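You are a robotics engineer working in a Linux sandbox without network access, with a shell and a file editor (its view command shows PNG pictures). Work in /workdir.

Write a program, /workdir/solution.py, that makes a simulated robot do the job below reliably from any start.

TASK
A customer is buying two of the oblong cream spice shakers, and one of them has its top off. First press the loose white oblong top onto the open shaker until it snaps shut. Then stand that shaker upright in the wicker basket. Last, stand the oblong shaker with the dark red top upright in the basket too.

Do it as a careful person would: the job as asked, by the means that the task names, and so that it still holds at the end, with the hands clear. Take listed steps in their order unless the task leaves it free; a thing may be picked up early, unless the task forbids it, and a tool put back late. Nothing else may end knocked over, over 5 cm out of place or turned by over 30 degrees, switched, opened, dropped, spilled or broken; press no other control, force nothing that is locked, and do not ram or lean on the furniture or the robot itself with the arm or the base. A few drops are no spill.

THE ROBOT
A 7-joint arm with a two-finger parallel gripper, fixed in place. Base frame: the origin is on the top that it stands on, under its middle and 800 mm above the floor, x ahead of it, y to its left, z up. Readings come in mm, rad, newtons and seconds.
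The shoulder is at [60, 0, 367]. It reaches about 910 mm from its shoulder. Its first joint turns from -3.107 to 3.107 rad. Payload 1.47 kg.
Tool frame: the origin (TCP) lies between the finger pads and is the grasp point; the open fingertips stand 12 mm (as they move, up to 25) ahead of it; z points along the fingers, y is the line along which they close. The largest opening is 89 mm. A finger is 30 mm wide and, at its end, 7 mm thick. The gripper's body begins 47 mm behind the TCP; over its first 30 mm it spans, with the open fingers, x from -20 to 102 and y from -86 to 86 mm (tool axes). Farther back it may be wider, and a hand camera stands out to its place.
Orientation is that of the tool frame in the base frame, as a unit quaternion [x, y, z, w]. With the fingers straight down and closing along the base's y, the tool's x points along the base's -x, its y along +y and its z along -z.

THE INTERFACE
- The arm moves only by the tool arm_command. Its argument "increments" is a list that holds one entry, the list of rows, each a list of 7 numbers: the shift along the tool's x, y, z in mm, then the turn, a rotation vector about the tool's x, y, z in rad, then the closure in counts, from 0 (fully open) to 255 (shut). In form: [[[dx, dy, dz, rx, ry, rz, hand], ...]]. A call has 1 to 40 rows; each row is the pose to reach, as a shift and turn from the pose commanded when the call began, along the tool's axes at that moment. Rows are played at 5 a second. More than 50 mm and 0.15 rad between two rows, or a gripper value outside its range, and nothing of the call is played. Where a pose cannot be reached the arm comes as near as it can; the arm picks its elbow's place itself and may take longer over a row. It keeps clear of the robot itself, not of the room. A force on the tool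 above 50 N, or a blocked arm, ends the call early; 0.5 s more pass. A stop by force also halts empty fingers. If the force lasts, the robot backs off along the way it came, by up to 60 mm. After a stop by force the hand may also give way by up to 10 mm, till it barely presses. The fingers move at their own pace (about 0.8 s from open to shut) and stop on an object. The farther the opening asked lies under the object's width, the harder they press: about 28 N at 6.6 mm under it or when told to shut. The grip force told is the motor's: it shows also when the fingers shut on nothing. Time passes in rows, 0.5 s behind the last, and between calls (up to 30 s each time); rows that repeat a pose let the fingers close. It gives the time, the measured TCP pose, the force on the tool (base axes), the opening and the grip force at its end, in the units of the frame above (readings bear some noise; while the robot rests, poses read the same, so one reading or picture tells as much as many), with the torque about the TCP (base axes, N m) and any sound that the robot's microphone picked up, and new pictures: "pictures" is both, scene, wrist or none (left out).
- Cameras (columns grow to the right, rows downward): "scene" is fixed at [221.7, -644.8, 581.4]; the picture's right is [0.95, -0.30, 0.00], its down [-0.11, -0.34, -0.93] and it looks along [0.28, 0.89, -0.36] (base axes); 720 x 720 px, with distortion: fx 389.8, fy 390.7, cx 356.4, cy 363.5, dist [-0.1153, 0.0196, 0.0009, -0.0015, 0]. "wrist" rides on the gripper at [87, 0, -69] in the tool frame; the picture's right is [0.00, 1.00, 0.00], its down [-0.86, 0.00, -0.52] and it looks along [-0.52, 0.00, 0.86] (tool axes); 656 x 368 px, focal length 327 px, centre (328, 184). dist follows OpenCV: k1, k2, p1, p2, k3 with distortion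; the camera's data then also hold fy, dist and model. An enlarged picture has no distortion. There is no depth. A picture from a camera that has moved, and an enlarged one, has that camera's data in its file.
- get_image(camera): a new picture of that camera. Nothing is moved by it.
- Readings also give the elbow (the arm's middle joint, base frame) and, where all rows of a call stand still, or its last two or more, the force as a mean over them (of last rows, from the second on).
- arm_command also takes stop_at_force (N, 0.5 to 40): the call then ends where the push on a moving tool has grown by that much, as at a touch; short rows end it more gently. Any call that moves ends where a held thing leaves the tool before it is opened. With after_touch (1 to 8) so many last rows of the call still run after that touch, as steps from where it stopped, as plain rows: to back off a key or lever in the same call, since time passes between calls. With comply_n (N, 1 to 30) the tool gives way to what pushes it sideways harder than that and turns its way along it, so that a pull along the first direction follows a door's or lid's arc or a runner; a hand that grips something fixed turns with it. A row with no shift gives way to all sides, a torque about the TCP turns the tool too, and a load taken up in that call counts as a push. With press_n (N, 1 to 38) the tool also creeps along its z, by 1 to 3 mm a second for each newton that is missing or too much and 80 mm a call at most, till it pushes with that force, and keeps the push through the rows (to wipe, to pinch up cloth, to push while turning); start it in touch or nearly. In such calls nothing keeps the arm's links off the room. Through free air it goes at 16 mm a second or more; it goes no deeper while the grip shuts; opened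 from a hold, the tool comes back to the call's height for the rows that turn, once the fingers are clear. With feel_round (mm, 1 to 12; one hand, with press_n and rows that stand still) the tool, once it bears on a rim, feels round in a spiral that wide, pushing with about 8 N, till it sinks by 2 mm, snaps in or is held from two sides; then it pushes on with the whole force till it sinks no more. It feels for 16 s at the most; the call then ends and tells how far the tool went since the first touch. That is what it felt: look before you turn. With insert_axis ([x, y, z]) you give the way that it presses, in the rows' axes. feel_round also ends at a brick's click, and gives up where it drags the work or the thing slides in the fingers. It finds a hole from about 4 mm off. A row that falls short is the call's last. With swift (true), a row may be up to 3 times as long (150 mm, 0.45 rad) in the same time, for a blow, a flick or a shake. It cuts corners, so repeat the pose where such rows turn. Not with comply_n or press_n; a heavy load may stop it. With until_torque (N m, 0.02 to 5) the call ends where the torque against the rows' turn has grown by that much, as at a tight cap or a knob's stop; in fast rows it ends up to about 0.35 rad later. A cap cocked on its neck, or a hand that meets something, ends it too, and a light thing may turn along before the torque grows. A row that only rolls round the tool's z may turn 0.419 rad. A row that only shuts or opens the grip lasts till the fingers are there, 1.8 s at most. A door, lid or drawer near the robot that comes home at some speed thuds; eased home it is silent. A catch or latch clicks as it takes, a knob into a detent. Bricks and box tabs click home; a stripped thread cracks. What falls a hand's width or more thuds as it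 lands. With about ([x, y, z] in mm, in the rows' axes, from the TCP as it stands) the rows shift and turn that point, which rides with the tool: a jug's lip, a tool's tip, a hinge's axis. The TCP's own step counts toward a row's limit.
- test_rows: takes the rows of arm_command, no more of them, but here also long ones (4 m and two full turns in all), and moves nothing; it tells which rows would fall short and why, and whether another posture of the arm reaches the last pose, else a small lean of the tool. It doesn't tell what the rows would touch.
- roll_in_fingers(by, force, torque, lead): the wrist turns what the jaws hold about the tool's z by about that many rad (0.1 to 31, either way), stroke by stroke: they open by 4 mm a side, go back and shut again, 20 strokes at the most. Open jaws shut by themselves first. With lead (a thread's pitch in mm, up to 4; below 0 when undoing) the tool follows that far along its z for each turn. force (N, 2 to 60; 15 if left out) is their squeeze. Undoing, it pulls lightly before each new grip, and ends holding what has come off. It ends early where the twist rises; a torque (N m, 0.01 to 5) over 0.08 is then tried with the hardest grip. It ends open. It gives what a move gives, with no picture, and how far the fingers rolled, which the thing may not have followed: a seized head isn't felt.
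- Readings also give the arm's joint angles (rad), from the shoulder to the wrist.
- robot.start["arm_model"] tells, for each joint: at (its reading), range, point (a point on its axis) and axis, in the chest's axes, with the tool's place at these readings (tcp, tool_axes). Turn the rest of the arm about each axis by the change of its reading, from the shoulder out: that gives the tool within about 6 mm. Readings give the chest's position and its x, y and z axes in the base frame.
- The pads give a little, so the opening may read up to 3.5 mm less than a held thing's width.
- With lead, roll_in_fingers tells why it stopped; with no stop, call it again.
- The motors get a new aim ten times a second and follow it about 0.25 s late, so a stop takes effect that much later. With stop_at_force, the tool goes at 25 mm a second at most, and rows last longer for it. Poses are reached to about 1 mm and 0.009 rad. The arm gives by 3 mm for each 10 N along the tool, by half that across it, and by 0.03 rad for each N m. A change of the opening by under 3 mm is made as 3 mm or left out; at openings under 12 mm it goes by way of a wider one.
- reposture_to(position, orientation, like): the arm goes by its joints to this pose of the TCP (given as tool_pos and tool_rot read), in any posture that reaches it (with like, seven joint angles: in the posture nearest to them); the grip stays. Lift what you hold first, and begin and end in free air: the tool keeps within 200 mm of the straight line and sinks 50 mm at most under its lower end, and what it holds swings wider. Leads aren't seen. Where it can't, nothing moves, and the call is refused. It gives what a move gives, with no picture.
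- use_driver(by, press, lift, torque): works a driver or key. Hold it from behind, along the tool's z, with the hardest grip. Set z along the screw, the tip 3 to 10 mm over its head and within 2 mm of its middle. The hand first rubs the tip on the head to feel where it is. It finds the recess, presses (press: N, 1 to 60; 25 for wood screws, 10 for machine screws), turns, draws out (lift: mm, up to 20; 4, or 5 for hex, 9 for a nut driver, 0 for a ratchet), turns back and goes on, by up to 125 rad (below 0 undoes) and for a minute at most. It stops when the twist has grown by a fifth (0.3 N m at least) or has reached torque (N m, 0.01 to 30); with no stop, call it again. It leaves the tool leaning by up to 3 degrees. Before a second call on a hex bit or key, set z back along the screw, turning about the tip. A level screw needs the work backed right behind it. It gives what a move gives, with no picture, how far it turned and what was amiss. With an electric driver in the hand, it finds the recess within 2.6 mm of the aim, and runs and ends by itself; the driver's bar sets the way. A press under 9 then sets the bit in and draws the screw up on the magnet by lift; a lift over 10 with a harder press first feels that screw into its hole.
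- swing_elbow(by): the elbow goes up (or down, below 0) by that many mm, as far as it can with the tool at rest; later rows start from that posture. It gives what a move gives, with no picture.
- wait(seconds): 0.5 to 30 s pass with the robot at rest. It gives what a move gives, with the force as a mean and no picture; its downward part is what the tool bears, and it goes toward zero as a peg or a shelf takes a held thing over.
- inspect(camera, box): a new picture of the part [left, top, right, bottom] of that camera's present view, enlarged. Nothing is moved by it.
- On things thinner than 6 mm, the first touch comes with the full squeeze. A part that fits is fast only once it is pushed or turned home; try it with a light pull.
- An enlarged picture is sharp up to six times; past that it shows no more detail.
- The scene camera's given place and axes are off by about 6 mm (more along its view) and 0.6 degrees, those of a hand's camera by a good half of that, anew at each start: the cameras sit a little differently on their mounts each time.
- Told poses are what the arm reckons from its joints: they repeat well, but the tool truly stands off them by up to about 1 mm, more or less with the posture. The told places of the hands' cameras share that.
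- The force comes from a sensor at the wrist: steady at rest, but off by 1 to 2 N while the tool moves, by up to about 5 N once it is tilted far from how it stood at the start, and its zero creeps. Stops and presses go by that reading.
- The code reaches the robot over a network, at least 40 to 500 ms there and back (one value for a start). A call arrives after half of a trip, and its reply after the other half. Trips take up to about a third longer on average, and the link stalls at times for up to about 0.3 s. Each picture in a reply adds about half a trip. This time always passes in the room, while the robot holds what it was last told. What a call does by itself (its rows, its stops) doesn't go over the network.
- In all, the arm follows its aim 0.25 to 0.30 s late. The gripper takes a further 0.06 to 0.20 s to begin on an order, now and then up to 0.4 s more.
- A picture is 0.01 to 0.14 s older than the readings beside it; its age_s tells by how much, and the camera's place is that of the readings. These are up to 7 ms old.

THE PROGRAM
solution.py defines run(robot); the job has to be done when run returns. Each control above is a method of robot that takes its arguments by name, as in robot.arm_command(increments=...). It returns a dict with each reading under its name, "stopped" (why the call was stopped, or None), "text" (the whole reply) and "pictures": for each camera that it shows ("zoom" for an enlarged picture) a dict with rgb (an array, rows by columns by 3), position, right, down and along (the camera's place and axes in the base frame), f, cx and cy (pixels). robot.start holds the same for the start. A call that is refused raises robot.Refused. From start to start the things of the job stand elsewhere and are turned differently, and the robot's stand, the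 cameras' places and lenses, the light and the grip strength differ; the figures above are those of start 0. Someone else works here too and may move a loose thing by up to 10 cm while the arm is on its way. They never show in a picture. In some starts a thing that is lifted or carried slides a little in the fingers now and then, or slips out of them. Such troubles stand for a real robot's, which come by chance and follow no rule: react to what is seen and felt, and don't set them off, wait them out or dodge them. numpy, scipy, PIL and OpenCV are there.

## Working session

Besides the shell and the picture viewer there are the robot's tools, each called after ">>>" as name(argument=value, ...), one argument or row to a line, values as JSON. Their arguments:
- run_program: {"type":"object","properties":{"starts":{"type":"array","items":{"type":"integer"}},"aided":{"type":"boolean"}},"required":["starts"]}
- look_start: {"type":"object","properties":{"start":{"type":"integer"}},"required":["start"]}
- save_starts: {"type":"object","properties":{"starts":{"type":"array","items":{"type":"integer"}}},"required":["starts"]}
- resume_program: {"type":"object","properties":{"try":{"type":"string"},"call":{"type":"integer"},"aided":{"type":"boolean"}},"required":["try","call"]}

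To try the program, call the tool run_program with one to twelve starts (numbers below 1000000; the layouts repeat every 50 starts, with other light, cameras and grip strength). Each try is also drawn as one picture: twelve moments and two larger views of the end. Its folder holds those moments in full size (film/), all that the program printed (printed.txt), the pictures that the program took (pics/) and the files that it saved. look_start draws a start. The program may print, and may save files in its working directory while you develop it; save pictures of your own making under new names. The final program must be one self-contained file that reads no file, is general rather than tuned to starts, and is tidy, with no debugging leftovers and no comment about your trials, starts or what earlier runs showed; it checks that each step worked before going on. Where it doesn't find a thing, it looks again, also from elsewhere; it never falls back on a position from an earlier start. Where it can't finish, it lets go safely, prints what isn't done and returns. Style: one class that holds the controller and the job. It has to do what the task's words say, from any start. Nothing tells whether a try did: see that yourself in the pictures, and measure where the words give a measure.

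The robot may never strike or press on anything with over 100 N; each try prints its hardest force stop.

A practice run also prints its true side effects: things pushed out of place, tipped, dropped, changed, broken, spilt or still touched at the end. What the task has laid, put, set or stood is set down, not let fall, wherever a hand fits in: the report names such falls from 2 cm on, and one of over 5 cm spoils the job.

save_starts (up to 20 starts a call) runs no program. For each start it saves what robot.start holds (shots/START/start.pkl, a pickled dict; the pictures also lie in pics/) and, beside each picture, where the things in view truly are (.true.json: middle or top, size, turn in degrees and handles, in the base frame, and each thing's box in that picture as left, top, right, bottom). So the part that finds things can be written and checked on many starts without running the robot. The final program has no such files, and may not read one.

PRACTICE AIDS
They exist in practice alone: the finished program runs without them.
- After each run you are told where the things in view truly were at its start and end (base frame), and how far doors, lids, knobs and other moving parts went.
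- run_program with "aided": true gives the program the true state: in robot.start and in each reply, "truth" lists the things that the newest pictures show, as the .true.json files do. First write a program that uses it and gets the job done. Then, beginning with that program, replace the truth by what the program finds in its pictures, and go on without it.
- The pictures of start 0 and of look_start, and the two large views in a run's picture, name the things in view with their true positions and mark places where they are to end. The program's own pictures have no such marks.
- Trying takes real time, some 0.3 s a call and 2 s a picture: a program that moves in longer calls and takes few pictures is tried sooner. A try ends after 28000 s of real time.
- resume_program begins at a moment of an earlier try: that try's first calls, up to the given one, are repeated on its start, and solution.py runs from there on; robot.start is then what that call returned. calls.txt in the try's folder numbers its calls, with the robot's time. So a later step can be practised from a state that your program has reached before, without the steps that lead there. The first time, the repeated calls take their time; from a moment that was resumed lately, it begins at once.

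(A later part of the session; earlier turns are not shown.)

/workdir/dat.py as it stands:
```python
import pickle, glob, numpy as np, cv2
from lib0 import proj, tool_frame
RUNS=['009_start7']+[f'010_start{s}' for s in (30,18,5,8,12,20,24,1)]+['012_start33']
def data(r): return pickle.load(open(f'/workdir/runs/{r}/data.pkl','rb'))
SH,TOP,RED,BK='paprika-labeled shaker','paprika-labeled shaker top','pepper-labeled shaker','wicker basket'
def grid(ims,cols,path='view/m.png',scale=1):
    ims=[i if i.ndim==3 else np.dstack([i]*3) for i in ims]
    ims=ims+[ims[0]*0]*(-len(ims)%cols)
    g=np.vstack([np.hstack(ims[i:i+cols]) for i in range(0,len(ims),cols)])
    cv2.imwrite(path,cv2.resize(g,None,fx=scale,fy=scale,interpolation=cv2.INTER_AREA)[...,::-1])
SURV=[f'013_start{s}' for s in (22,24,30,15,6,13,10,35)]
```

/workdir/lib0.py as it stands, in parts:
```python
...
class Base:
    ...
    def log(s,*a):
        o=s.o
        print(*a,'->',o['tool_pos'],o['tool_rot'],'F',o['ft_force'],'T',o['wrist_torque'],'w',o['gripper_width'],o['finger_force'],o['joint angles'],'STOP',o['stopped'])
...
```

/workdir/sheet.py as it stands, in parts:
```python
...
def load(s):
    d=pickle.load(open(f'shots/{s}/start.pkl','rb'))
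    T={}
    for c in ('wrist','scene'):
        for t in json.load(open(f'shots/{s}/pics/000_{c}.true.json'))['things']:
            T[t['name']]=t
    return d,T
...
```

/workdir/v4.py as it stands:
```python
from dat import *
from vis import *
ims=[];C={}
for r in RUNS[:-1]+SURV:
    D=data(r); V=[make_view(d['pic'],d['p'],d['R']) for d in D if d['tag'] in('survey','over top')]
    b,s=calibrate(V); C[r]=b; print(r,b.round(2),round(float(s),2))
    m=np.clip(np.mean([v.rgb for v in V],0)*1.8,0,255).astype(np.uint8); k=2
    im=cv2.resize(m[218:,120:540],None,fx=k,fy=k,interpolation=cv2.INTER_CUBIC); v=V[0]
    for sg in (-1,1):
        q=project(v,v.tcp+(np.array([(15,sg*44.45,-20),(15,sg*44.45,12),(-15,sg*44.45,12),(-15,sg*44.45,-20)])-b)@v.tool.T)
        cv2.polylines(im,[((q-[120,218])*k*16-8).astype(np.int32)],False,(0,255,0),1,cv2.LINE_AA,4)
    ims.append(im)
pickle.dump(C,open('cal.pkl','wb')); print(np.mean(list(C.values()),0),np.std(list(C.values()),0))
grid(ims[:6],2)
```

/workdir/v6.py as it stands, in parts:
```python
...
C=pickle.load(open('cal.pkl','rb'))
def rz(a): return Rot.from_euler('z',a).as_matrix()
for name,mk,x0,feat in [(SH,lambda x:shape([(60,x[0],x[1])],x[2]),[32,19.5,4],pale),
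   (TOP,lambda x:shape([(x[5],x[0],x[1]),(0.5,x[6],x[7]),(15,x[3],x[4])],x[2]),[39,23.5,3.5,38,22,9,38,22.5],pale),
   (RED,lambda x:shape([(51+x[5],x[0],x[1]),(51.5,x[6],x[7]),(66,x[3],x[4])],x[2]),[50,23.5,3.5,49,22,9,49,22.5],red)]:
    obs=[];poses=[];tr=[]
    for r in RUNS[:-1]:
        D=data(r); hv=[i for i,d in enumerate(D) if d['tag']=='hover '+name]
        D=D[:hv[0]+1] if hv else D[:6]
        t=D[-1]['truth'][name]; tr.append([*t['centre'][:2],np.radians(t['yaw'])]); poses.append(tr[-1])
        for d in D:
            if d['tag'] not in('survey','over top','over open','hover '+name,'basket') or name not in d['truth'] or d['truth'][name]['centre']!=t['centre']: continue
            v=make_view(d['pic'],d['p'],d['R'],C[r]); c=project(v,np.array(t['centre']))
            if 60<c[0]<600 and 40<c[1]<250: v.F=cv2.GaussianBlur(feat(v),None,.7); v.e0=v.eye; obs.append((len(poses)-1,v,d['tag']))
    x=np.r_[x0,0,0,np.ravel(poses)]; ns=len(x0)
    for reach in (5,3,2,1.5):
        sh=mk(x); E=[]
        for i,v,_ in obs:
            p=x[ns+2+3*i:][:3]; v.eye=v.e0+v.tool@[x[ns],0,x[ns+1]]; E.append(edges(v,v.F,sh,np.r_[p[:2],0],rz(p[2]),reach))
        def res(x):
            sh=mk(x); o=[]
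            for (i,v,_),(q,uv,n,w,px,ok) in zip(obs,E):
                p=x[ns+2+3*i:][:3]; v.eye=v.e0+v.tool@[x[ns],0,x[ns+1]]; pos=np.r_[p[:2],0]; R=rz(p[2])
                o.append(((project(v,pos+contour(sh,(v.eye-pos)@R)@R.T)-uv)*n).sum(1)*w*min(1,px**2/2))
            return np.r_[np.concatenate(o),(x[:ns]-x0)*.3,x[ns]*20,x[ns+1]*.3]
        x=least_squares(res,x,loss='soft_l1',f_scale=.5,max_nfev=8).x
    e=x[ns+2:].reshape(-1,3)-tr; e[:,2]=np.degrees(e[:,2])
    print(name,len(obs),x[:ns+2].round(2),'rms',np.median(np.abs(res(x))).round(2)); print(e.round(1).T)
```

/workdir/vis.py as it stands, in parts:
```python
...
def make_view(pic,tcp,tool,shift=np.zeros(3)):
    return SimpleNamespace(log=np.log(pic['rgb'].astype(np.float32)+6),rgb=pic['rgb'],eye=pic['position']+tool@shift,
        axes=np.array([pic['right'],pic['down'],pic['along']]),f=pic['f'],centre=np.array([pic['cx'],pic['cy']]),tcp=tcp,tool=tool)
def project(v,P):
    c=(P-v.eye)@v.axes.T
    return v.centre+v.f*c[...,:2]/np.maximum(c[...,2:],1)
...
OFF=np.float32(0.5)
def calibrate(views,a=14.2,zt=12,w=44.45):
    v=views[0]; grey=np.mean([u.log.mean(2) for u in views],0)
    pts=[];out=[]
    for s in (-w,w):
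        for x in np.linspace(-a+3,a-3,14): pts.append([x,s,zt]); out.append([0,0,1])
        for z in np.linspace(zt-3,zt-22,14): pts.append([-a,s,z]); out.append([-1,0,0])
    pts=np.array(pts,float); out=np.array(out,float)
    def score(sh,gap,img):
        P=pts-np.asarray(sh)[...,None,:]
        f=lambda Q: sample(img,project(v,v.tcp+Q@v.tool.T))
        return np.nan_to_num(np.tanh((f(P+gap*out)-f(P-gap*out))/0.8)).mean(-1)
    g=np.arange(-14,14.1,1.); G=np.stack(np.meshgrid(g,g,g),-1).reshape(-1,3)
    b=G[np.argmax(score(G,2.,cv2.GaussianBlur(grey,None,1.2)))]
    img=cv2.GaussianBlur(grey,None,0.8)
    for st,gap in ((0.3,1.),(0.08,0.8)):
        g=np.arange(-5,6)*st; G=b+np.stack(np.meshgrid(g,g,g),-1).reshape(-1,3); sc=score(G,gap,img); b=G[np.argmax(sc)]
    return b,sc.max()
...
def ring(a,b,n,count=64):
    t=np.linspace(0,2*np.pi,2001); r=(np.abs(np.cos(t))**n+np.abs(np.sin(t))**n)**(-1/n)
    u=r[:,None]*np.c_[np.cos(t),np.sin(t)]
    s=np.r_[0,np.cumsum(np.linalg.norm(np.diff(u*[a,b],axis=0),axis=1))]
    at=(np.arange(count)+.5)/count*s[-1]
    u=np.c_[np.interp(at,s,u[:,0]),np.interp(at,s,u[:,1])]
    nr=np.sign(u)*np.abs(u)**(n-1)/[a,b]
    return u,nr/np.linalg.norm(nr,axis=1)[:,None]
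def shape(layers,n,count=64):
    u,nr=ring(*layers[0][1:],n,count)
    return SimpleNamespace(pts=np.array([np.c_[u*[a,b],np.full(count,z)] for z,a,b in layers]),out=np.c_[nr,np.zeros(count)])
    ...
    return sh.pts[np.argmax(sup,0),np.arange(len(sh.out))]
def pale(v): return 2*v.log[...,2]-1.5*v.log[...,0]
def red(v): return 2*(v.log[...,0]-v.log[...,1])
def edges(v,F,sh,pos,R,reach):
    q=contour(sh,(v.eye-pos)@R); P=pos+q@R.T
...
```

```bash
cd /workdir; sed -i 's/a=14.2,zt=12/a=14.2,zt=11/' vis.py; python3 v4.py | tail -1; cat >> vis.py <<'E'
def dark(v): return -v.log[...,2]
SHAPES=dict(open=([(60,32.2,19.7)],3.9,pale),top=([(11,39,23.7),(.5,39,23.7),(15,37.3,22.6)],3.8,pale),
  red=([(61,49.8,23.5),(51.5,49.8,23.5),(66,47.3,22.1)],3.9,red),basket=([(79,131,106.5)],2,dark))
def fingers(v,w=89):
    m=np.zeros(v.log.shape[:2],np.uint8)
    for s in (-1,1):
        P=np.array([(x,s*y,z) for x in (-17,17) for y,z in ((w/2-2,14),(w/2+10,14),(w/2-2,-45),(w/2+32,-45))])
        cv2.fillConvexPoly(m,cv2.convexHull(project(v,v.tcp+P@v.tool.T).astype(np.int32)),1)
    return m>0
CELL=2.; X0,Y0,N=-200,-1100,(650,1100)
def plane(z,cell=CELL):
    x,y=np.meshgrid(np.arange(X0,1200,cell),np.arange(Y0,1100,cell),indexing='ij')
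    return np.dstack([x,y,np.full(x.shape,z)])
def ortho(v,img,z,cell=CELL):
    K=np.array([[v.f,0,v.centre[0]-.5],[0,v.f,v.centre[1]-.5],[0,0,1]])
    H=K@v.axes@np.array([[0,cell,X0-v.eye[0]],[cell,0,Y0-v.eye[1]],[0,0,z-v.eye[2]]])
    return cv2.warpPerspective(img,H,(int(2200/cell),int(1400/cell)),flags=cv2.INTER_LINEAR|cv2.WARP_INVERSE_MAP,borderValue=(np.nan,)*4)
def search(kind,views,top=4):
    layers,n,feat=SHAPES[kind]; z,a,b=layers[0]; cell=2 if a<100 else 4
    tot=0;cnt=0
    for v in views:
        F=feat(v).copy(); F[fingers(v)]=np.nan
        o=cv2.GaussianBlur(ortho(v,cv2.GaussianBlur(F,None,cell/3),z,cell),(5,5),1)
        g=np.dstack(np.gradient(o)); g/=np.sqrt((g*g).sum(2,keepdims=True)+0.05**2)
        tot=tot+np.nan_to_num(g); cnt=cnt+np.isfinite(g).all(2,keepdims=True)
    g=(tot/(cnt+.3)).astype(np.float32); u,nr=ring(a,b,n,96); m=int(np.hypot(a,b)/cell)+2; S=[]
    yaws=np.arange(24)*np.pi/24
    for y in yaws:
        R=Rot.from_euler('z',y).as_matrix()[:2,:2]; ij=np.round((u*[a,b])@R.T/cell).astype(int)+m
        K=np.zeros((2*m+1,2*m+1,2),np.float32); np.add.at(K,(ij[:,0],ij[:,1]),-nr@R.T/96)
        S.append(cv2.filter2D(g[...,0],-1,K[...,0])+cv2.filter2D(g[...,1],-1,K[...,1]))
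    S=np.array(S); B=S.max(0); out=[]
    for _ in range(top):
        i,j=np.unravel_index(np.argmax(B),B.shape); out.append((B[i,j],X0+i*cell,Y0+j*cell,yaws[S[:,i,j].argmax()]))
        cv2.circle(B,(int(j),int(i)),int(a/cell),0,-1)
    return out
E
cat > v7.py <<'E'
from dat import *
from vis import *
import time
C=pickle.load(open('cal.pkl','rb'))
for r in SURV+RUNS[:-1]:
    D=[d for d in data(r) if d['tag']=='survey']; V=[make_view(d['pic'],d['p'],d['R'],C[r]) for d in D]; s=r[4:].ljust(8); t0=time.time()
    for k,n in (('open',SH),('top',TOP),('red',RED),('basket',BK)):
        t=D[-1]['truth'][n]; o=search(k,V,3); e=[np.hypot(c[1]-t['centre'][0],c[2]-t['centre'][1]) for c in o]; i=int(np.argmin(e)); j=1 if i==0 else 0
        s+=f"| {k} #{i} {o[i][0]:.2f} e{e[i]:.0f} y{(np.degrees(o[i][3])-t['yaw']+90)%180-90:.0f} oth {o[j][0]:.2f}@{o[j][1]},{o[j][2]} "
    print(s)
print(time.time()-t0)
E
python3 v7.py
```

```text
[ 0.00470588 -0.30705882  0.54352941] [2.37138361 1.93791812 4.01056391]
start22 | open #0 0.66 e288 y64 oth 0.49@340,308 | top #0 0.93 e6 y0 oth 0.56@930,190 | red #0 0.90 e4 y0 oth 0.43@812,368 | basket #0 0.69 e9 y4 oth 0.28@664,492 
start24 | open #0 0.68 e96 y61 oth 0.59@918,172 | top #0 0.94 e3 y0 oth 0.61@926,192 | red #0 0.90 e2 y0 oth 0.46@820,406 | basket #0 0.74 e6 y6 oth 0.29@656,492 
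start30 | open #1 0.60 e206 y22 oth 0.65@572,644 | top #0 0.86 e5 y0 oth 0.50@458,494 | red #0 0.91 e4 y0 oth 0.41@220,840 | basket #0 0.68 e13 y-1 oth 0.23@-20,484 
start15 | open #1 0.56 e137 y81 oth 0.71@864,56 | top #0 0.92 e3 y0 oth 0.53@296,24 | red #0 0.82 e4 y0 oth 0.46@764,220 | basket #0 0.72 e5 y4 oth 0.34@940,16 
start6  | open #0 0.67 e133 y-30 oth 0.55@340,308 | top #0 0.91 e3 y0 oth 0.61@926,192 | red #0 0.90 e3 y0 oth 0.47@814,370 | basket #0 0.78 e6 y8 oth 0.31@660,488 
start13 | open #0 0.68 e120 y32 oth 0.54@366,148 | top #0 0.93 e0 y0 oth 0.58@330,332 | red #0 0.90 e2 y0 oth 0.48@808,370 | basket #0 0.74 e8 y6 oth 0.30@656,492 
start10 | open #2 0.55 e2 y2 oth 0.73@916,174 | top #0 0.93 e2 y0 oth 0.60@928,196 | red #0 0.90 e2 y0 oth 0.44@808,372 | basket #0 0.72 e9 y2 oth 0.27@660,492 
start35 | open #2 0.54 e3 y6 oth 0.72@916,176 | top #0 0.93 e2 y0 oth 0.63@928,194 | red #0 0.90 e0 y0 oth 0.43@810,374 | basket #0 0.77 e8 y0 oth 0.27@408,500 
start7  | open #2 0.54 e179 y9 oth 0.70@864,54 | top #0 0.85 e2 y0 oth 0.68@912,-164 | red #0 0.44 e4 y0 oth 0.44@756,254 | basket #0 0.71 e10 y11 oth 0.33@924,32 
start30 | open #2 0.64 e9 y-8 oth 0.75@652,456 | top #0 0.78 e9 y0 oth 0.59@566,662 | red #0 0.77 e4 y0 oth 0.39@596,770 | basket #0 0.60 e14 y-1 oth 0.22@680,644 
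start18 | open #1 0.66 e3 y3 oth 0.70@918,204 | top #0 0.88 e4 y0 oth 0.69@902,-84 | red #0 0.76 e4 y0 oth 0.44@816,374 | basket #0 0.74 e4 y8 oth 0.25@608,476 
start5  | open #2 0.53 e4 y-5 oth 0.70@916,204 | top #0 0.88 e0 y0 oth 0.55@932,184 | red #0 0.76 e0 y0 oth 0.44@800,394 | basket #0 0.69 e7 y9 oth 0.25@608,476 
start8  | open #2 0.55 e4 y-6 oth 0.71@914,202 | top #0 0.89 e3 y0 oth 0.54@932,184 | red #0 0.76 e2 y0 oth 0.45@812,372 | basket #0 0.68 e10 y-6 oth 0.28@604,472 
start12 | open #1 0.57 e3 y0 oth 0.67@916,198 | top #0 0.88 e2 y0 oth 0.54@858,-102 | red #0 0.77 e0 y0 oth 0.41@1062,346 | basket #0 0.61 e11 y5 oth 0.22@832,188 
start20 | open #2 0.54 e189 y14 oth 0.67@918,202 | top #0 0.88 e4 y0 oth 0.51@1074,202 | red #0 0.77 e2 y0 oth 0.41@816,372 | basket #0 0.65 e7 y-10 oth 0.23@732,352 
start24 | open #0 0.70 e95 y61 oth 0.66@918,174 | top #0 0.88 e3 y0 oth 0.52@934,188 | red #0 0.76 e2 y0 oth 0.45@814,376 | basket #0 0.69 e6 y-1 oth 0.25@732,352 
start1  | open #0 0.69 e2 y1 oth 0.69@866,54 | top #0 0.85 e3 y0 oth 0.67@882,-98 | red #0 0.52 e3 y0 oth 0.46@788,228 | basket #0 0.63 e9 y-6 oth 0.28@552,332 
5.192495346069336
```

```bash
cd /workdir; cat > v8.py <<'E'
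from dat import *
from vis import *
C=pickle.load(open('cal.pkl','rb')); ims=[]
for r in SURV[:6]:
    D=[d for d in data(r) if d['tag']=='survey']; V=[make_view(d['pic'],d['p'],d['R'],C[r]) for d in D]
    c=np.array(D[-1]['truth'][SH]['centre']); row=[]
    for v in V:
        uv=project(v,c)
        if 20<uv[0]<636 and 15<uv[1]<300:
            f=lambda im: cv2.resize(cv2.getRectSubPix(im,(100,80),tuple(uv)),None,fx=2.4,fy=2.4,interpolation=cv2.INTER_CUBIC)
            F=f(pale(v)); F=np.clip((F-np.median(pale(v)))*170+80,0,255).astype(np.uint8)
            row+=[f(np.clip(v.rgb*1.3,0,255).astype(np.uint8)),np.dstack([F]*3)]
    ims+=(row+[row[0]*0]*8)[:8]
grid(ims,8)
E
python3 v8.py
```

```text
(no output)
```

View /workdir/view/m.png

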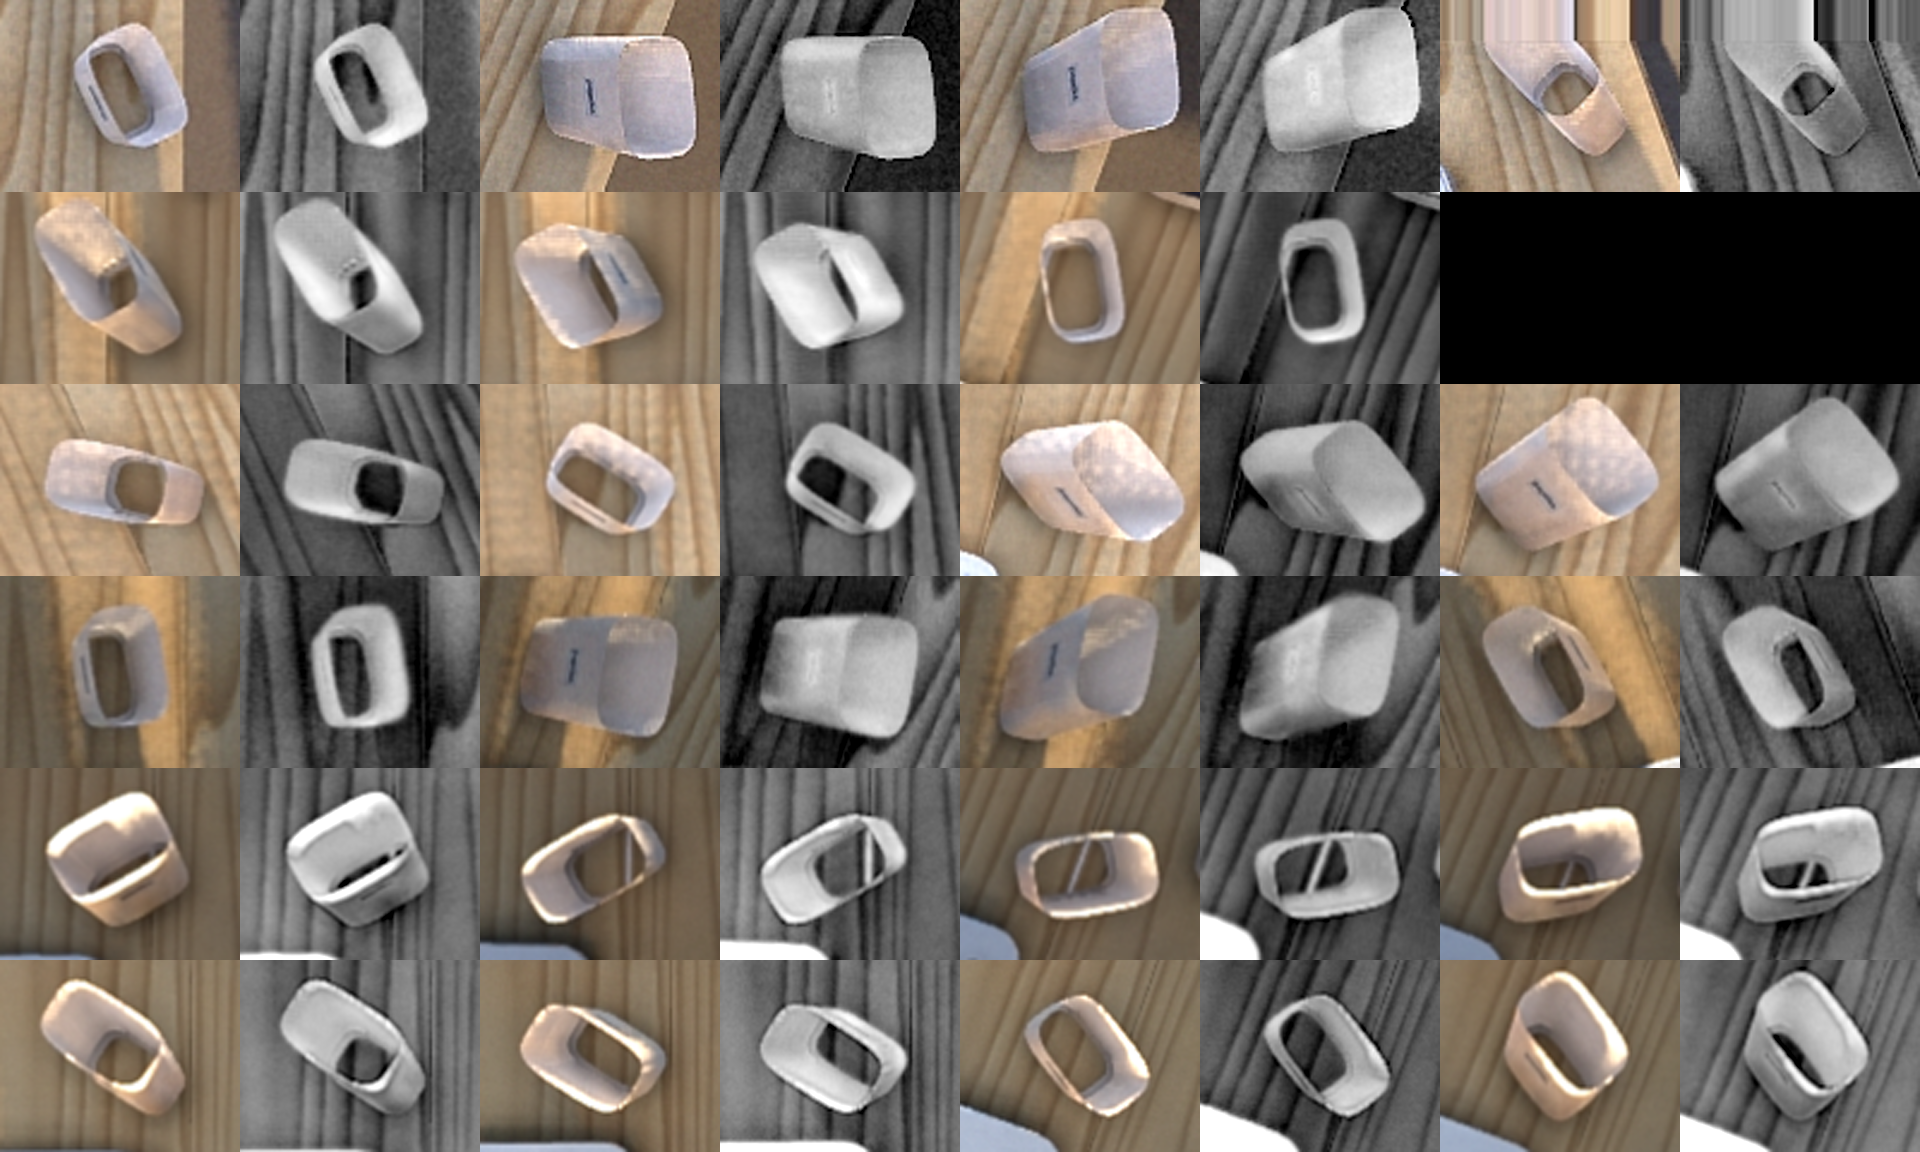

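```bash
cd /workdir; sed -i 's/(SH,lambda x:shape(\[(60,x\[0\],x\[1\])\],x\[2\]),\[32,19.5,4\],pale)/(SH,lambda x:shape([(60,x[0],x[1]),(1,x[3],x[4])],x[2]),[32,19.5,4,31,19],pale)/' v6.py; python3 v6.py | head -4
python3 - <<'E'
s=open('/workdir/vis.py').read()
s=s.replace("""        o=cv2.GaussianBlur(ortho(v,cv2.GaussianBlur(F,None,cell/3),z,cell),(5,5),1)
        g=np.dstack(np.gradient(o)); g/=np.sqrt((g*g).sum(2,keepdims=True)+0.05**2)
""","""        F=cv2.GaussianBlur(F,None,cell/3); g=0; away=(plane(0,cell)-v.eye)[...,:2]
        for z,side in ((max(layers)[0],-1),(min(layers)[0],1)):
            e=np.dstack(np.gradient(cv2.GaussianBlur(ortho(v,F,z,cell),(5,5),1)))
            g=g+e/np.sqrt((e*e).sum(2,keepdims=True)+0.05**2)*(side*(e*away).sum(2,keepdims=True)>0)
""").replace("open=([(60,32.2,19.7)]","open=([(60,32.2,19.7),(1,31,19)]")
open('/workdir/vis.py','w').write(s)
E
python3 v7.py
```

```text
paprika-labeled shaker 30 [ 3.235e+01  1.981e+01  3.900e+00  2.920e+01  1.779e+01 -1.000e-02
 -8.400e-01] rms 0.23
[[-2.2 -2.2  0.6 -0.7 -1.   0.3  0.4 -0.8 -0.1]
 [ 0.5 -2.6 -0.2 -0.1 -0.1 -0.8 -0.9  0.4 -0.2]
start22 | open #2 0.59 e122 y64 oth 0.73@926,194 | top #0 0.98 e6 y0 oth 0.58@932,190 | red #0 0.93 e3 y0 oth 0.46@806,590 | basket #0 0.69 e9 y4 oth 0.28@664,492 
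start24 | open #0 0.71 e101 y76 oth 0.66@332,336 | top #0 0.99 e3 y0 oth 0.67@932,194 | red #0 0.92 e0 y0 oth 0.50@838,394 | basket #0 0.74 e6 y6 oth 0.29@656,492 
start30 | open #1 0.57 e4 y-0 oth 0.63@582,638 | top #0 0.91 e5 y0 oth 0.52@586,644 | red #0 0.91 e6 y0 oth 0.47@222,840 | basket #0 0.68 e13 y-1 oth 0.23@-20,484 
start15 | open #1 0.62 e3 y-2 oth 0.62@788,-116 | top #0 0.98 e3 y0 oth 0.54@298,24 | red #0 0.80 e2 y0 oth 0.49@786,240 | basket #0 0.72 e5 y4 oth 0.34@940,16 
start6  | open #2 0.66 e136 y-15 oth 0.69@332,332 | top #0 0.97 e3 y0 oth 0.64@926,188 | red #0 0.87 e4 y0 oth 0.53@820,404 | basket #0 0.78 e6 y8 oth 0.31@660,488 
start13 | open #0 0.71 e124 y47 oth 0.69@328,378 | top #0 0.99 e0 y0 oth 0.63@930,192 | red #0 0.91 e3 y0 oth 0.49@838,392 | basket #0 0.74 e8 y6 oth 0.30@656,492 
start10 | open #1 0.61 e154 y32 oth 0.71@918,196 | top #0 0.98 e0 y0 oth 0.66@928,192 | red #0 0.92 e3 y0 oth 0.45@820,410 | basket #0 0.72 e9 y2 oth 0.27@660,492 
start35 | open #1 0.63 e134 y28 oth 0.72@920,198 | top #0 0.99 e2 y0 oth 0.69@930,194 | red #0 0.91 e0 y0 oth 0.47@838,394 | basket #0 0.77 e8 y0 oth 0.27@408,500 
start7  | open #0 0.73 e121 y9 oth 0.58@866,54 | top #0 0.90 e3 y0 oth 0.73@912,-164 | red #2 0.44 e4 y0 oth 0.47@1040,220 | basket #0 0.71 e10 y11 oth 0.33@924,32 
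start30 | open #0 0.80 e98 y37 oth 0.73@576,644 | top #0 0.82 e5 y0 oth 0.65@578,654 | red #0 0.81 e4 y0 oth 0.38@596,850 | basket #0 0.60 e14 y-1 oth 0.22@680,644 
start18 | open #0 0.80 e107 y-27 oth 0.68@922,202 | top #0 0.94 e4 y0 oth 0.67@902,-86 | red #0 0.79 e2 y0 oth 0.49@806,404 | basket #0 0.74 e4 y8 oth 0.25@608,476 
start5  | open #2 0.65 e2 y2 oth 0.73@918,200 | top #0 0.95 e0 y0 oth 0.52@330,336 | red #0 0.79 e3 y0 oth 0.49@804,404 | basket #0 0.69 e7 y9 oth 0.25@608,476 
start8  | open #0 0.74 e186 y77 oth 0.71@918,198 | top #0 0.94 e3 y0 oth 0.50@330,334 | red #0 0.79 e3 y0 oth 0.51@804,400 | basket #0 0.68 e10 y-6 oth 0.28@604,472 
start12 | open #0 0.77 e110 y38 oth 0.71@920,198 | top #0 0.95 e2 y0 oth 0.54@712,168 | red #0 0.78 e3 y0 oth 0.48@838,390 | basket #0 0.61 e11 y5 oth 0.22@832,188 
start20 | open #0 0.80 e189 y14 oth 0.68@920,198 | top #0 0.95 e3 y0 oth 0.50@330,340 | red #0 0.79 e3 y0 oth 0.48@806,402 | basket #0 0.65 e7 y-10 oth 0.23@732,352 
start24 | open #1 0.73 e97 y68 oth 0.78@840,18 | top #0 0.94 e3 y0 oth 0.52@330,340 | red #0 0.78 e0 y0 oth 0.51@804,406 | basket #0 0.69 e6 y-1 oth 0.25@732,352 
start1  | open #0 0.71 e91 y1 oth 0.56@312,52 | top #0 0.89 e3 y0 oth 0.65@882,-98 | red #0 0.50 e0 y0 oth 0.45@788,232 | basket #0 0.63 e9 y-6 oth 0.28@552,332 
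5.943107843399048
```

```bash
cd /workdir; python3 - <<'E'
s=open('/workdir/vis.py').read()
s=s[:s.index('def search')]
s=s.replace("(1,31,19)","(1,29.2,17.8)")
s=s.replace("def pale(v): return 2*v.log[...,2]-1.5*v.log[...,0]","""def pale(v):
    g=v.log[...,1]
    return 2*v.log[...,2]-1.5*v.log[...,0]-2.5*np.maximum(np.median(g)-0.55-g,0)""")
s+='''
def rz(a): return Rot.from_euler('z',a).as_matrix()
def feat(v,kind):
    f=SHAPES[kind][2]; c=v.__dict__.setdefault('maps',{})
    if f not in c:
        c[f]=cv2.GaussianBlur(f(v),None,.7); c[f][fingers(v)]=np.nan
    return c[f]
def search(kind,views,top=4):
    layers,n,_=SHAPES[kind]; a=layers[0][1]; cell=2 if a<100 else 4
    yaws=np.arange(18)*np.pi/18; S=np.zeros((18,*plane(0,cell).shape[:2]),np.float32); m=int(1.2*a/cell)+2
    for (z,a,b),side in ((max(layers),-1),(min(layers),1)):
        tot=0;cnt=0
        for v in views:
            e=np.dstack(np.gradient(cv2.GaussianBlur(ortho(v,feat(v,kind),z,cell),(5,5),.8)))
            g=e/np.sqrt((e*e).sum(2,keepdims=True)+0.07**2)*(side*(e*(plane(0,cell)-v.eye)[...,:2]).sum(2,keepdims=True)>0)
            tot=tot+np.nan_to_num(g); cnt=cnt+np.isfinite(g).all(2,keepdims=True)
        g=(tot/(cnt+.3)).astype(np.float32); u,nr=ring(a,b,n,96)
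        for k,y in enumerate(yaws):
            R=rz(y)[:2,:2]; ij=np.round((u*[a,b])@R.T/cell).astype(int)+m
            K=np.zeros((2*m+1,2*m+1,2),np.float32); np.add.at(K,(ij[:,0],ij[:,1]),-nr@R.T/96)
            S[k]+=cv2.filter2D(g[...,0],-1,K[...,0])+cv2.filter2D(g[...,1],-1,K[...,1])
    B=S.max(0); out=[]
    for _ in range(top):
        i,j=np.unravel_index(np.argmax(B),B.shape); out.append((B[i,j],X0+i*cell,Y0+j*cell,yaws[S[:,i,j].argmax()]))
        cv2.circle(B,(int(j),int(i)),int(.7*a/cell),0,-1)
    return out
def refine(kind,views,x,reaches=(6,4,2.5),free=(0,1,3),slack=1.2):
    """x = (x,y,z,yaw)"""
    layers,n,_=SHAPES[kind]; sh=shape(layers,n); x=np.array(x,float); free=list(free)
    for reach in reaches:
        E=[(v,*edges(v,feat(v,kind),sh,x[:3],rz(x[3]),reach)) for v in views]
        E=[e for e in E if e[-1].mean()>.4]
        if not E: return x,0,0
        def res(d):
            y=x.copy(); y[free]+=d
            return np.concatenate([((project(v,y[:3]+q@rz(y[3]).T)-uv)*n).sum(1) for v,q,uv,n,w,px,ok in E])
        w=np.concatenate([e[4] for e in E]); ok=np.concatenate([e[-1] for e in E])
        d=least_squares(lambda d:np.r_[res(d)*w,d*.05],np.zeros(len(free)),loss='cauchy',f_scale=.7*max(1,reach/3),x_scale='jac',max_nfev=15).x
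        r=res(d); x[free]+=d
    return x,(w*np.exp(-.5*(r/slack)**2)).sum()/ok.sum(),len(E)
'''
open('/workdir/vis.py','w').write(s)
E
cat > v7.py <<'E'
from dat import *
from vis import *
import time
C=pickle.load(open('cal.pkl','rb'))
for r in SURV+RUNS[:-1]:
    D=[d for d in data(r) if d['tag']=='survey']; V=[make_view(d['pic'],d['p'],d['R'],C[r]) for d in D]; s=r[9:].ljust(3); t0=time.time()
    for k,n in (('open',SH),('top',TOP),('red',RED),('basket',BK)):
        t=D[-1]['truth'][n]; o=search(k,V,8 if k=='open' else 3)
        o=[(c[0],*refine(k,V,[c[1],c[2],0,c[3]],(6,4,2.5) if k!='basket' else (14,9,6),slack=1.2 if k!='basket' else 3)) for c in o]
        e=[np.hypot(*(c[1][:2]-t['centre'][:2])) for c in o]; i=int(np.argmin(e)); j=max([j for j in range(len(o)) if e[j]>10],key=lambda j:o[j][2]*o[j][0])
        s+=f"| #{i} {o[i][0]:.2f} q{o[i][2]:.2f} e{e[i]:.0f} y{(np.degrees(o[i][1][3])-t['yaw']+90)%180-90:.0f} / {o[j][0]:.2f} q{o[j][2]:.2f} "
    print(s)
print(time.time()-t0)
E
python3 v7.py
```

```text
22 | #6 0.52 q0.71 e5 y0 / 0.57 q0.70 | #0 0.94 q0.81 e6 y-1 / 0.55 q0.50 | #0 0.91 q0.96 e4 y-0 / 0.43 q0.42 | #0 0.61 q0.75 e4 y3 / 0.24 q0.29 
24 | #7 0.50 q0.94 e2 y0 / 0.66 q0.74 | #0 0.98 q0.91 e2 y0 / 0.57 q0.51 | #0 0.89 q0.95 e1 y0 / 0.47 q0.45 | #0 0.69 q0.82 e1 y-2 / 0.23 q0.34 
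30 | #0 0.56 q0.59 e4 y0 / 0.53 q0.50 | #0 0.88 q0.62 e4 y1 / 0.44 q0.36 | #0 0.84 q0.81 e4 y0 / 0.40 q0.41 | #0 0.64 q0.76 e4 y1 / 0.26 q0.43 
15 | #1 0.55 q0.81 e2 y0 / 0.54 q0.47 | #0 0.98 q0.84 e3 y-1 / 0.48 q0.46 | #0 0.75 q0.86 e1 y1 / 0.43 q0.56 | #0 0.68 q0.79 e2 y-2 / 0.25 q0.41 
6  | #2 0.62 q0.57 e133 y-32 / 0.62 q0.57 | #0 0.93 q0.70 e4 y-1 / 0.59 q0.50 | #0 0.84 q0.71 e3 y-2 / 0.50 q0.40 | #0 0.74 q0.77 e5 y-2 / 0.26 q0.35 
13 | #0 0.70 q0.75 e116 y37 / 0.70 q0.75 | #0 0.97 q0.85 e1 y0 / 0.56 q0.50 | #0 0.89 q0.85 e1 y-0 / 0.51 q0.42 | #0 0.68 q0.77 e2 y-1 / 0.24 q0.35 
10 | #7 0.51 q0.79 e1 y0 / 0.65 q0.64 | #0 0.95 q0.74 e1 y1 / 0.56 q0.51 | #0 0.90 q0.88 e2 y0 / 0.45 q0.42 | #0 0.65 q0.80 e3 y0 / 0.23 q0.36 
35 | #2 0.57 q0.39 e132 y33 / 0.58 q0.67 | #0 0.98 q0.82 e1 y-0 / 0.54 q0.51 | #0 0.90 q0.86 e1 y-0 / 0.46 q0.43 | #0 0.71 q0.79 e2 y-2 / 0.24 q0.46 
7  | #0 0.61 q0.48 e119 y12 / 0.56 q0.56 | #0 0.88 q0.90 e1 y0 / 0.68 q0.75 | #0 0.48 q0.96 e1 y1 / 0.46 q0.33 | #0 0.68 q0.85 e3 y7 / 0.29 q0.34 
30 | #4 0.43 q0.29 e90 y58 / 0.65 q0.82 | #0 0.86 q0.73 e6 y1 / 0.74 q0.78 | #0 0.78 q0.96 e4 y1 / 0.40 q0.46 | #0 0.56 q0.81 e7 y-1 / 0.20 q0.36 
18 | #0 0.75 q0.55 e107 y-26 / 0.75 q0.55 | #0 0.91 q0.83 e4 y0 / 0.61 q0.75 | #0 0.79 q0.91 e3 y-0 / 0.43 q0.43 | #0 0.72 q0.84 e1 y-1 / 0.23 q0.43 
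5  | #2 0.54 q0.92 e1 y0 / 0.66 q0.52 | #0 0.94 q0.88 e0 y-0 / 0.49 q0.50 | #0 0.78 q0.85 e2 y0 / 0.48 q0.38 | #0 0.66 q0.80 e2 y2 / 0.23 q0.41 
8  | #6 0.46 q0.97 e2 y-1 / 0.69 q0.50 | #0 0.94 q0.93 e3 y0 / 0.51 q0.50 | #0 0.78 q0.94 e2 y-1 / 0.51 q0.40 | #0 0.64 q0.82 e5 y1 / 0.25 q0.44 
12 | #0 0.72 q0.54 e113 y37 / 0.72 q0.54 | #0 0.93 q0.91 e2 y-0 / 0.48 q0.58 | #0 0.76 q0.99 e1 y-0 / 0.43 q0.39 | #0 0.61 q0.89 e3 y1 / 0.21 q0.46 
20 | #5 0.45 q0.90 e2 y0 / 0.74 q0.55 | #0 0.93 q0.87 e3 y-0 / 0.51 q0.50 | #0 0.77 q0.98 e1 y-0 / 0.44 q0.39 | #0 0.62 q0.87 e3 y1 / 0.21 q0.36 
24 | #2 0.57 q0.88 e2 y0 / 0.75 q0.51 | #0 0.92 q0.82 e2 y0 / 0.52 q0.53 | #0 0.77 q0.95 e1 y0 / 0.48 q0.36 | #0 0.67 q0.85 e1 y-2 / 0.22 q0.39 
1  | #0 0.64 q0.51 e89 y3 / 0.64 q0.51 | #0 0.89 q0.78 e4 y-0 / 0.63 q0.69 | #0 0.55 q0.94 e3 y0 / 0.44 q0.32 | #0 0.58 q0.76 e4 y-1 / 0.24 q0.27 
8.345735788345337
```

```bash
cd /workdir; cat > v9.py <<'E'
from dat import *
from vis import *
import warnings; warnings.simplefilter('ignore')
C=pickle.load(open('cal.pkl','rb')); ims=[]
for r in SURV:
    D=[d for d in data(r) if d['tag']=='survey']; V=[make_view(d['pic'],d['p'],d['R'],C[r]) for d in D]
    P=[]
    for v in V:
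        F=cv2.GaussianBlur(pale(v),None,.7); B=cv2.medianBlur(np.clip((F-np.median(F))*80+128,0,255).astype(np.uint8),121).astype(np.float32)
        p=np.clip(((F-np.median(F))-np.minimum((B-128)/80,.2)-.1)/.25,0,1); p=cv2.dilate(p,np.ones((3,3))); p[fingers(v)]=np.nan; P.append(p)
    H=np.nan_to_num(np.mean([np.nanmin([ortho(v,p,z) for v,p in zip(V,P)],0) for z in (15,35,55)],0))
    t=D[-1]['truth'][SH]['centre']; im=np.dstack([(H*255).astype(np.uint8)]*3)
    cv2.circle(im,(int((t[1]-Y0)/2),int((t[0]-X0)/2)),30,(0,255,0),1)
    ims.append(im[170:650,400:880][::-1,::-1] if r!='013_start30' else im[120:600,480:960][::-1,::-1])
grid(ims,4)
E
python3 v9.py
```

```text
(no output)
```

View /workdir/view/m.png

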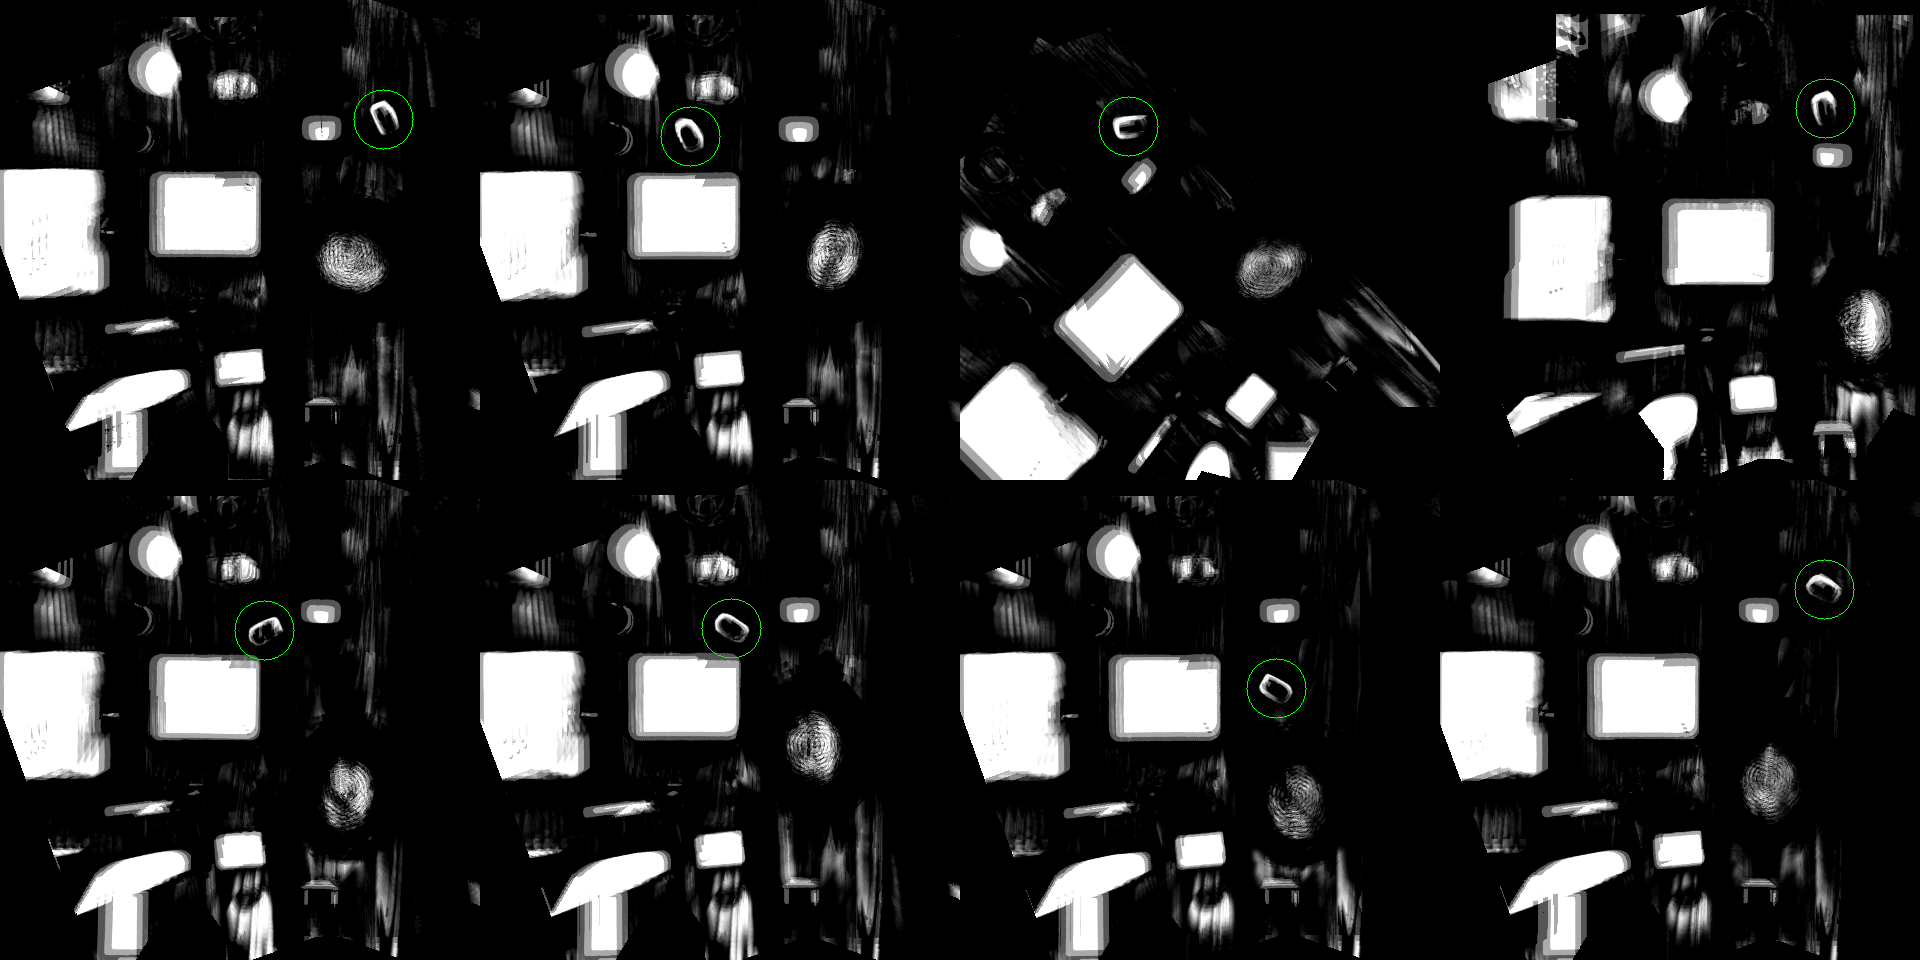

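```bash
cd /workdir; cat >> vis.py <<'E'
CUES=dict(open=((15,35,55),((32,20,1),(24,12,-1))),top=((4,11),((39,23.5,1),)),red=((54,62),((50,23.5,1),)),basket=((79,),((131,106.5,1),)))
def search(kind,views,top=4):
    _,n,_=SHAPES[kind]; zs,rings=CUES[kind]; a=rings[0][0]; cell=2 if a<100 else 4
    M=np.mean([np.fmin.reduce([ortho(v,feat(v,kind),z,cell) for v in views]) for z in zs],0)
    e=np.nan_to_num(np.dstack(np.gradient(cv2.GaussianBlur(M,(5,5),.8))))
    g=(e/np.sqrt((e*e).sum(2,keepdims=True)+0.06**2)).astype(np.float32)
    yaws=np.arange(18)*np.pi/18; m=int(1.2*a/cell)+2; S=[]
    for y in yaws:
        R=rz(y)[:2,:2]; K=np.zeros((2*m+1,2*m+1,2),np.float32)
        for p,q,sg in rings:
            u,nr=ring(p,q,n,96); ij=np.round((u*[p,q])@R.T/cell).astype(int)+m
            np.add.at(K,(ij[:,0],ij[:,1]),-sg*nr@R.T/96/len(rings))
        S.append(cv2.filter2D(g[...,0],-1,K[...,0])+cv2.filter2D(g[...,1],-1,K[...,1]))
    S=np.array(S); B=S.max(0); out=[]
    for _ in range(top):
        i,j=np.unravel_index(np.argmax(B),B.shape); out.append((B[i,j],X0+i*cell,Y0+j*cell,yaws[S[:,i,j].argmax()]))
        cv2.circle(B,(int(j),int(i)),int(.7*a/cell),0,-1)
    return out
E
sed -i "s/8 if k=='open' else 3/4/" v7.py; python3 v7.py
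```

```text
22 | #0 0.79 q0.71 e5 y1 / 0.43 q0.52 | #0 0.97 q0.81 e6 y-1 / 0.68 q0.49 | #0 0.99 q0.96 e4 y-0 / 0.56 q0.46 | #0 0.84 q0.75 e4 y3 / 0.33 q0.55 
24 | #0 0.76 q0.94 e2 y0 / 0.48 q0.18 | #0 0.98 q0.91 e2 y0 / 0.66 q0.50 | #0 0.99 q0.95 e1 y0 / 0.59 q0.45 | #0 0.87 q0.82 e1 y-2 / 0.39 q0.34 
30 | #0 0.79 q0.59 e4 y0 / 0.43 q0.25 | #0 0.94 q0.62 e4 y1 / 0.62 q0.48 | #0 0.98 q0.81 e4 y0 / 0.54 q0.41 | #0 0.73 q0.76 e4 y1 / 0.33 q0.49 
15 | #0 0.77 q0.81 e2 y0 / 0.50 q0.39 | #0 0.98 q0.84 e3 y-1 / 0.72 q0.37 | #0 0.99 q0.86 e1 y1 / 0.54 q0.56 | #0 0.84 q0.78 e2 y-1 / 0.39 q0.32 
6  | #1 0.59 q0.64 e3 y1 / 0.59 q0.34 | #0 0.97 q0.70 e4 y-1 / 0.69 q0.50 | #0 0.99 q0.71 e3 y-2 / 0.60 q0.40 | #0 0.84 q0.77 e5 y-2 / 0.36 q0.32 
13 | #0 0.73 q0.89 e1 y-1 / 0.47 q0.17 | #0 0.98 q0.85 e1 y0 / 0.69 q0.50 | #0 0.99 q0.85 e1 y-0 / 0.59 q0.43 | #0 0.86 q0.77 e2 y-1 / 0.36 q0.50 
10 | #0 0.81 q0.79 e1 y0 / 0.57 q0.42 | #0 0.98 q0.74 e1 y1 / 0.66 q0.51 | #0 0.99 q0.88 e2 y0 / 0.58 q0.42 | #0 0.81 q0.80 e3 y0 / 0.31 q0.45 
35 | #0 0.69 q0.72 e2 y-1 / 0.49 q0.40 | #0 0.98 q0.82 e1 y-0 / 0.74 q0.50 | #0 0.99 q0.86 e1 y-0 / 0.60 q0.43 | #0 0.86 q0.79 e3 y-2 / 0.35 q0.52 
7  | #0 0.66 q0.99 e1 y-0 / 0.51 q0.24 | #0 0.98 q0.90 e1 y0 / 0.85 q0.75 | #0 0.62 q0.96 e1 y1 / 0.59 q0.33 | #0 0.87 q0.85 e3 y7 / 0.31 q0.38 
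30 | #0 0.75 q0.99 e6 y1 / 0.45 q0.15 | #0 0.96 q0.72 e6 y1 / 0.91 q0.77 | #0 0.99 q0.95 e4 y1 / 0.55 q0.41 | #0 0.76 q0.81 e7 y-1 / 0.28 q0.30 
18 | #0 0.78 q0.97 e3 y0 / 0.48 q0.55 | #0 0.98 q0.83 e4 y0 / 0.84 q0.75 | #0 0.99 q0.91 e3 y-0 / 0.58 q0.43 | #0 0.88 q0.84 e1 y-1 / 0.33 q0.35 
5  | #0 0.77 q0.92 e1 y0 / 0.54 q0.53 | #0 0.98 q0.88 e0 y-0 / 0.63 q0.57 | #0 0.99 q0.85 e1 y0 / 0.54 q0.56 | #0 0.83 q0.80 e2 y2 / 0.31 q0.43 
8  | #0 0.74 q0.97 e2 y-1 / 0.53 q0.47 | #0 0.98 q0.93 e3 y0 / 0.65 q0.54 | #0 0.99 q0.94 e2 y-1 / 0.60 q0.43 | #0 0.72 q0.81 e4 y1 / 0.35 q0.43 
12 | #0 0.59 q0.89 e2 y-1 / 0.45 q0.39 | #0 0.98 q0.91 e2 y-0 / 0.60 q0.50 | #0 0.99 q0.99 e1 y-0 / 0.55 q0.51 | #0 0.77 q0.89 e3 y1 / 0.32 q0.43 
20 | #0 0.66 q0.90 e2 y0 / 0.50 q0.37 | #0 0.98 q0.87 e3 y-0 / 0.65 q0.51 | #0 0.99 q0.98 e1 y-0 / 0.55 q0.46 | #0 0.76 q0.87 e3 y1 / 0.30 q0.41 
24 | #0 0.64 q0.88 e2 y0 / 0.42 q0.76 | #0 0.98 q0.82 e2 y0 / 0.61 q0.55 | #0 0.99 q0.95 e1 y0 / 0.51 q0.54 | #0 0.85 q0.85 e1 y-2 / 0.34 q0.39 
1  | #0 0.73 q0.83 e2 y-0 / 0.54 q0.19 | #0 0.97 q0.78 e4 y-0 / 0.69 q0.69 | #0 0.71 q0.94 e3 y0 / 0.59 q0.30 | #0 0.73 q0.76 e4 y-1 / 0.32 q0.45 
3.661820411682129
```

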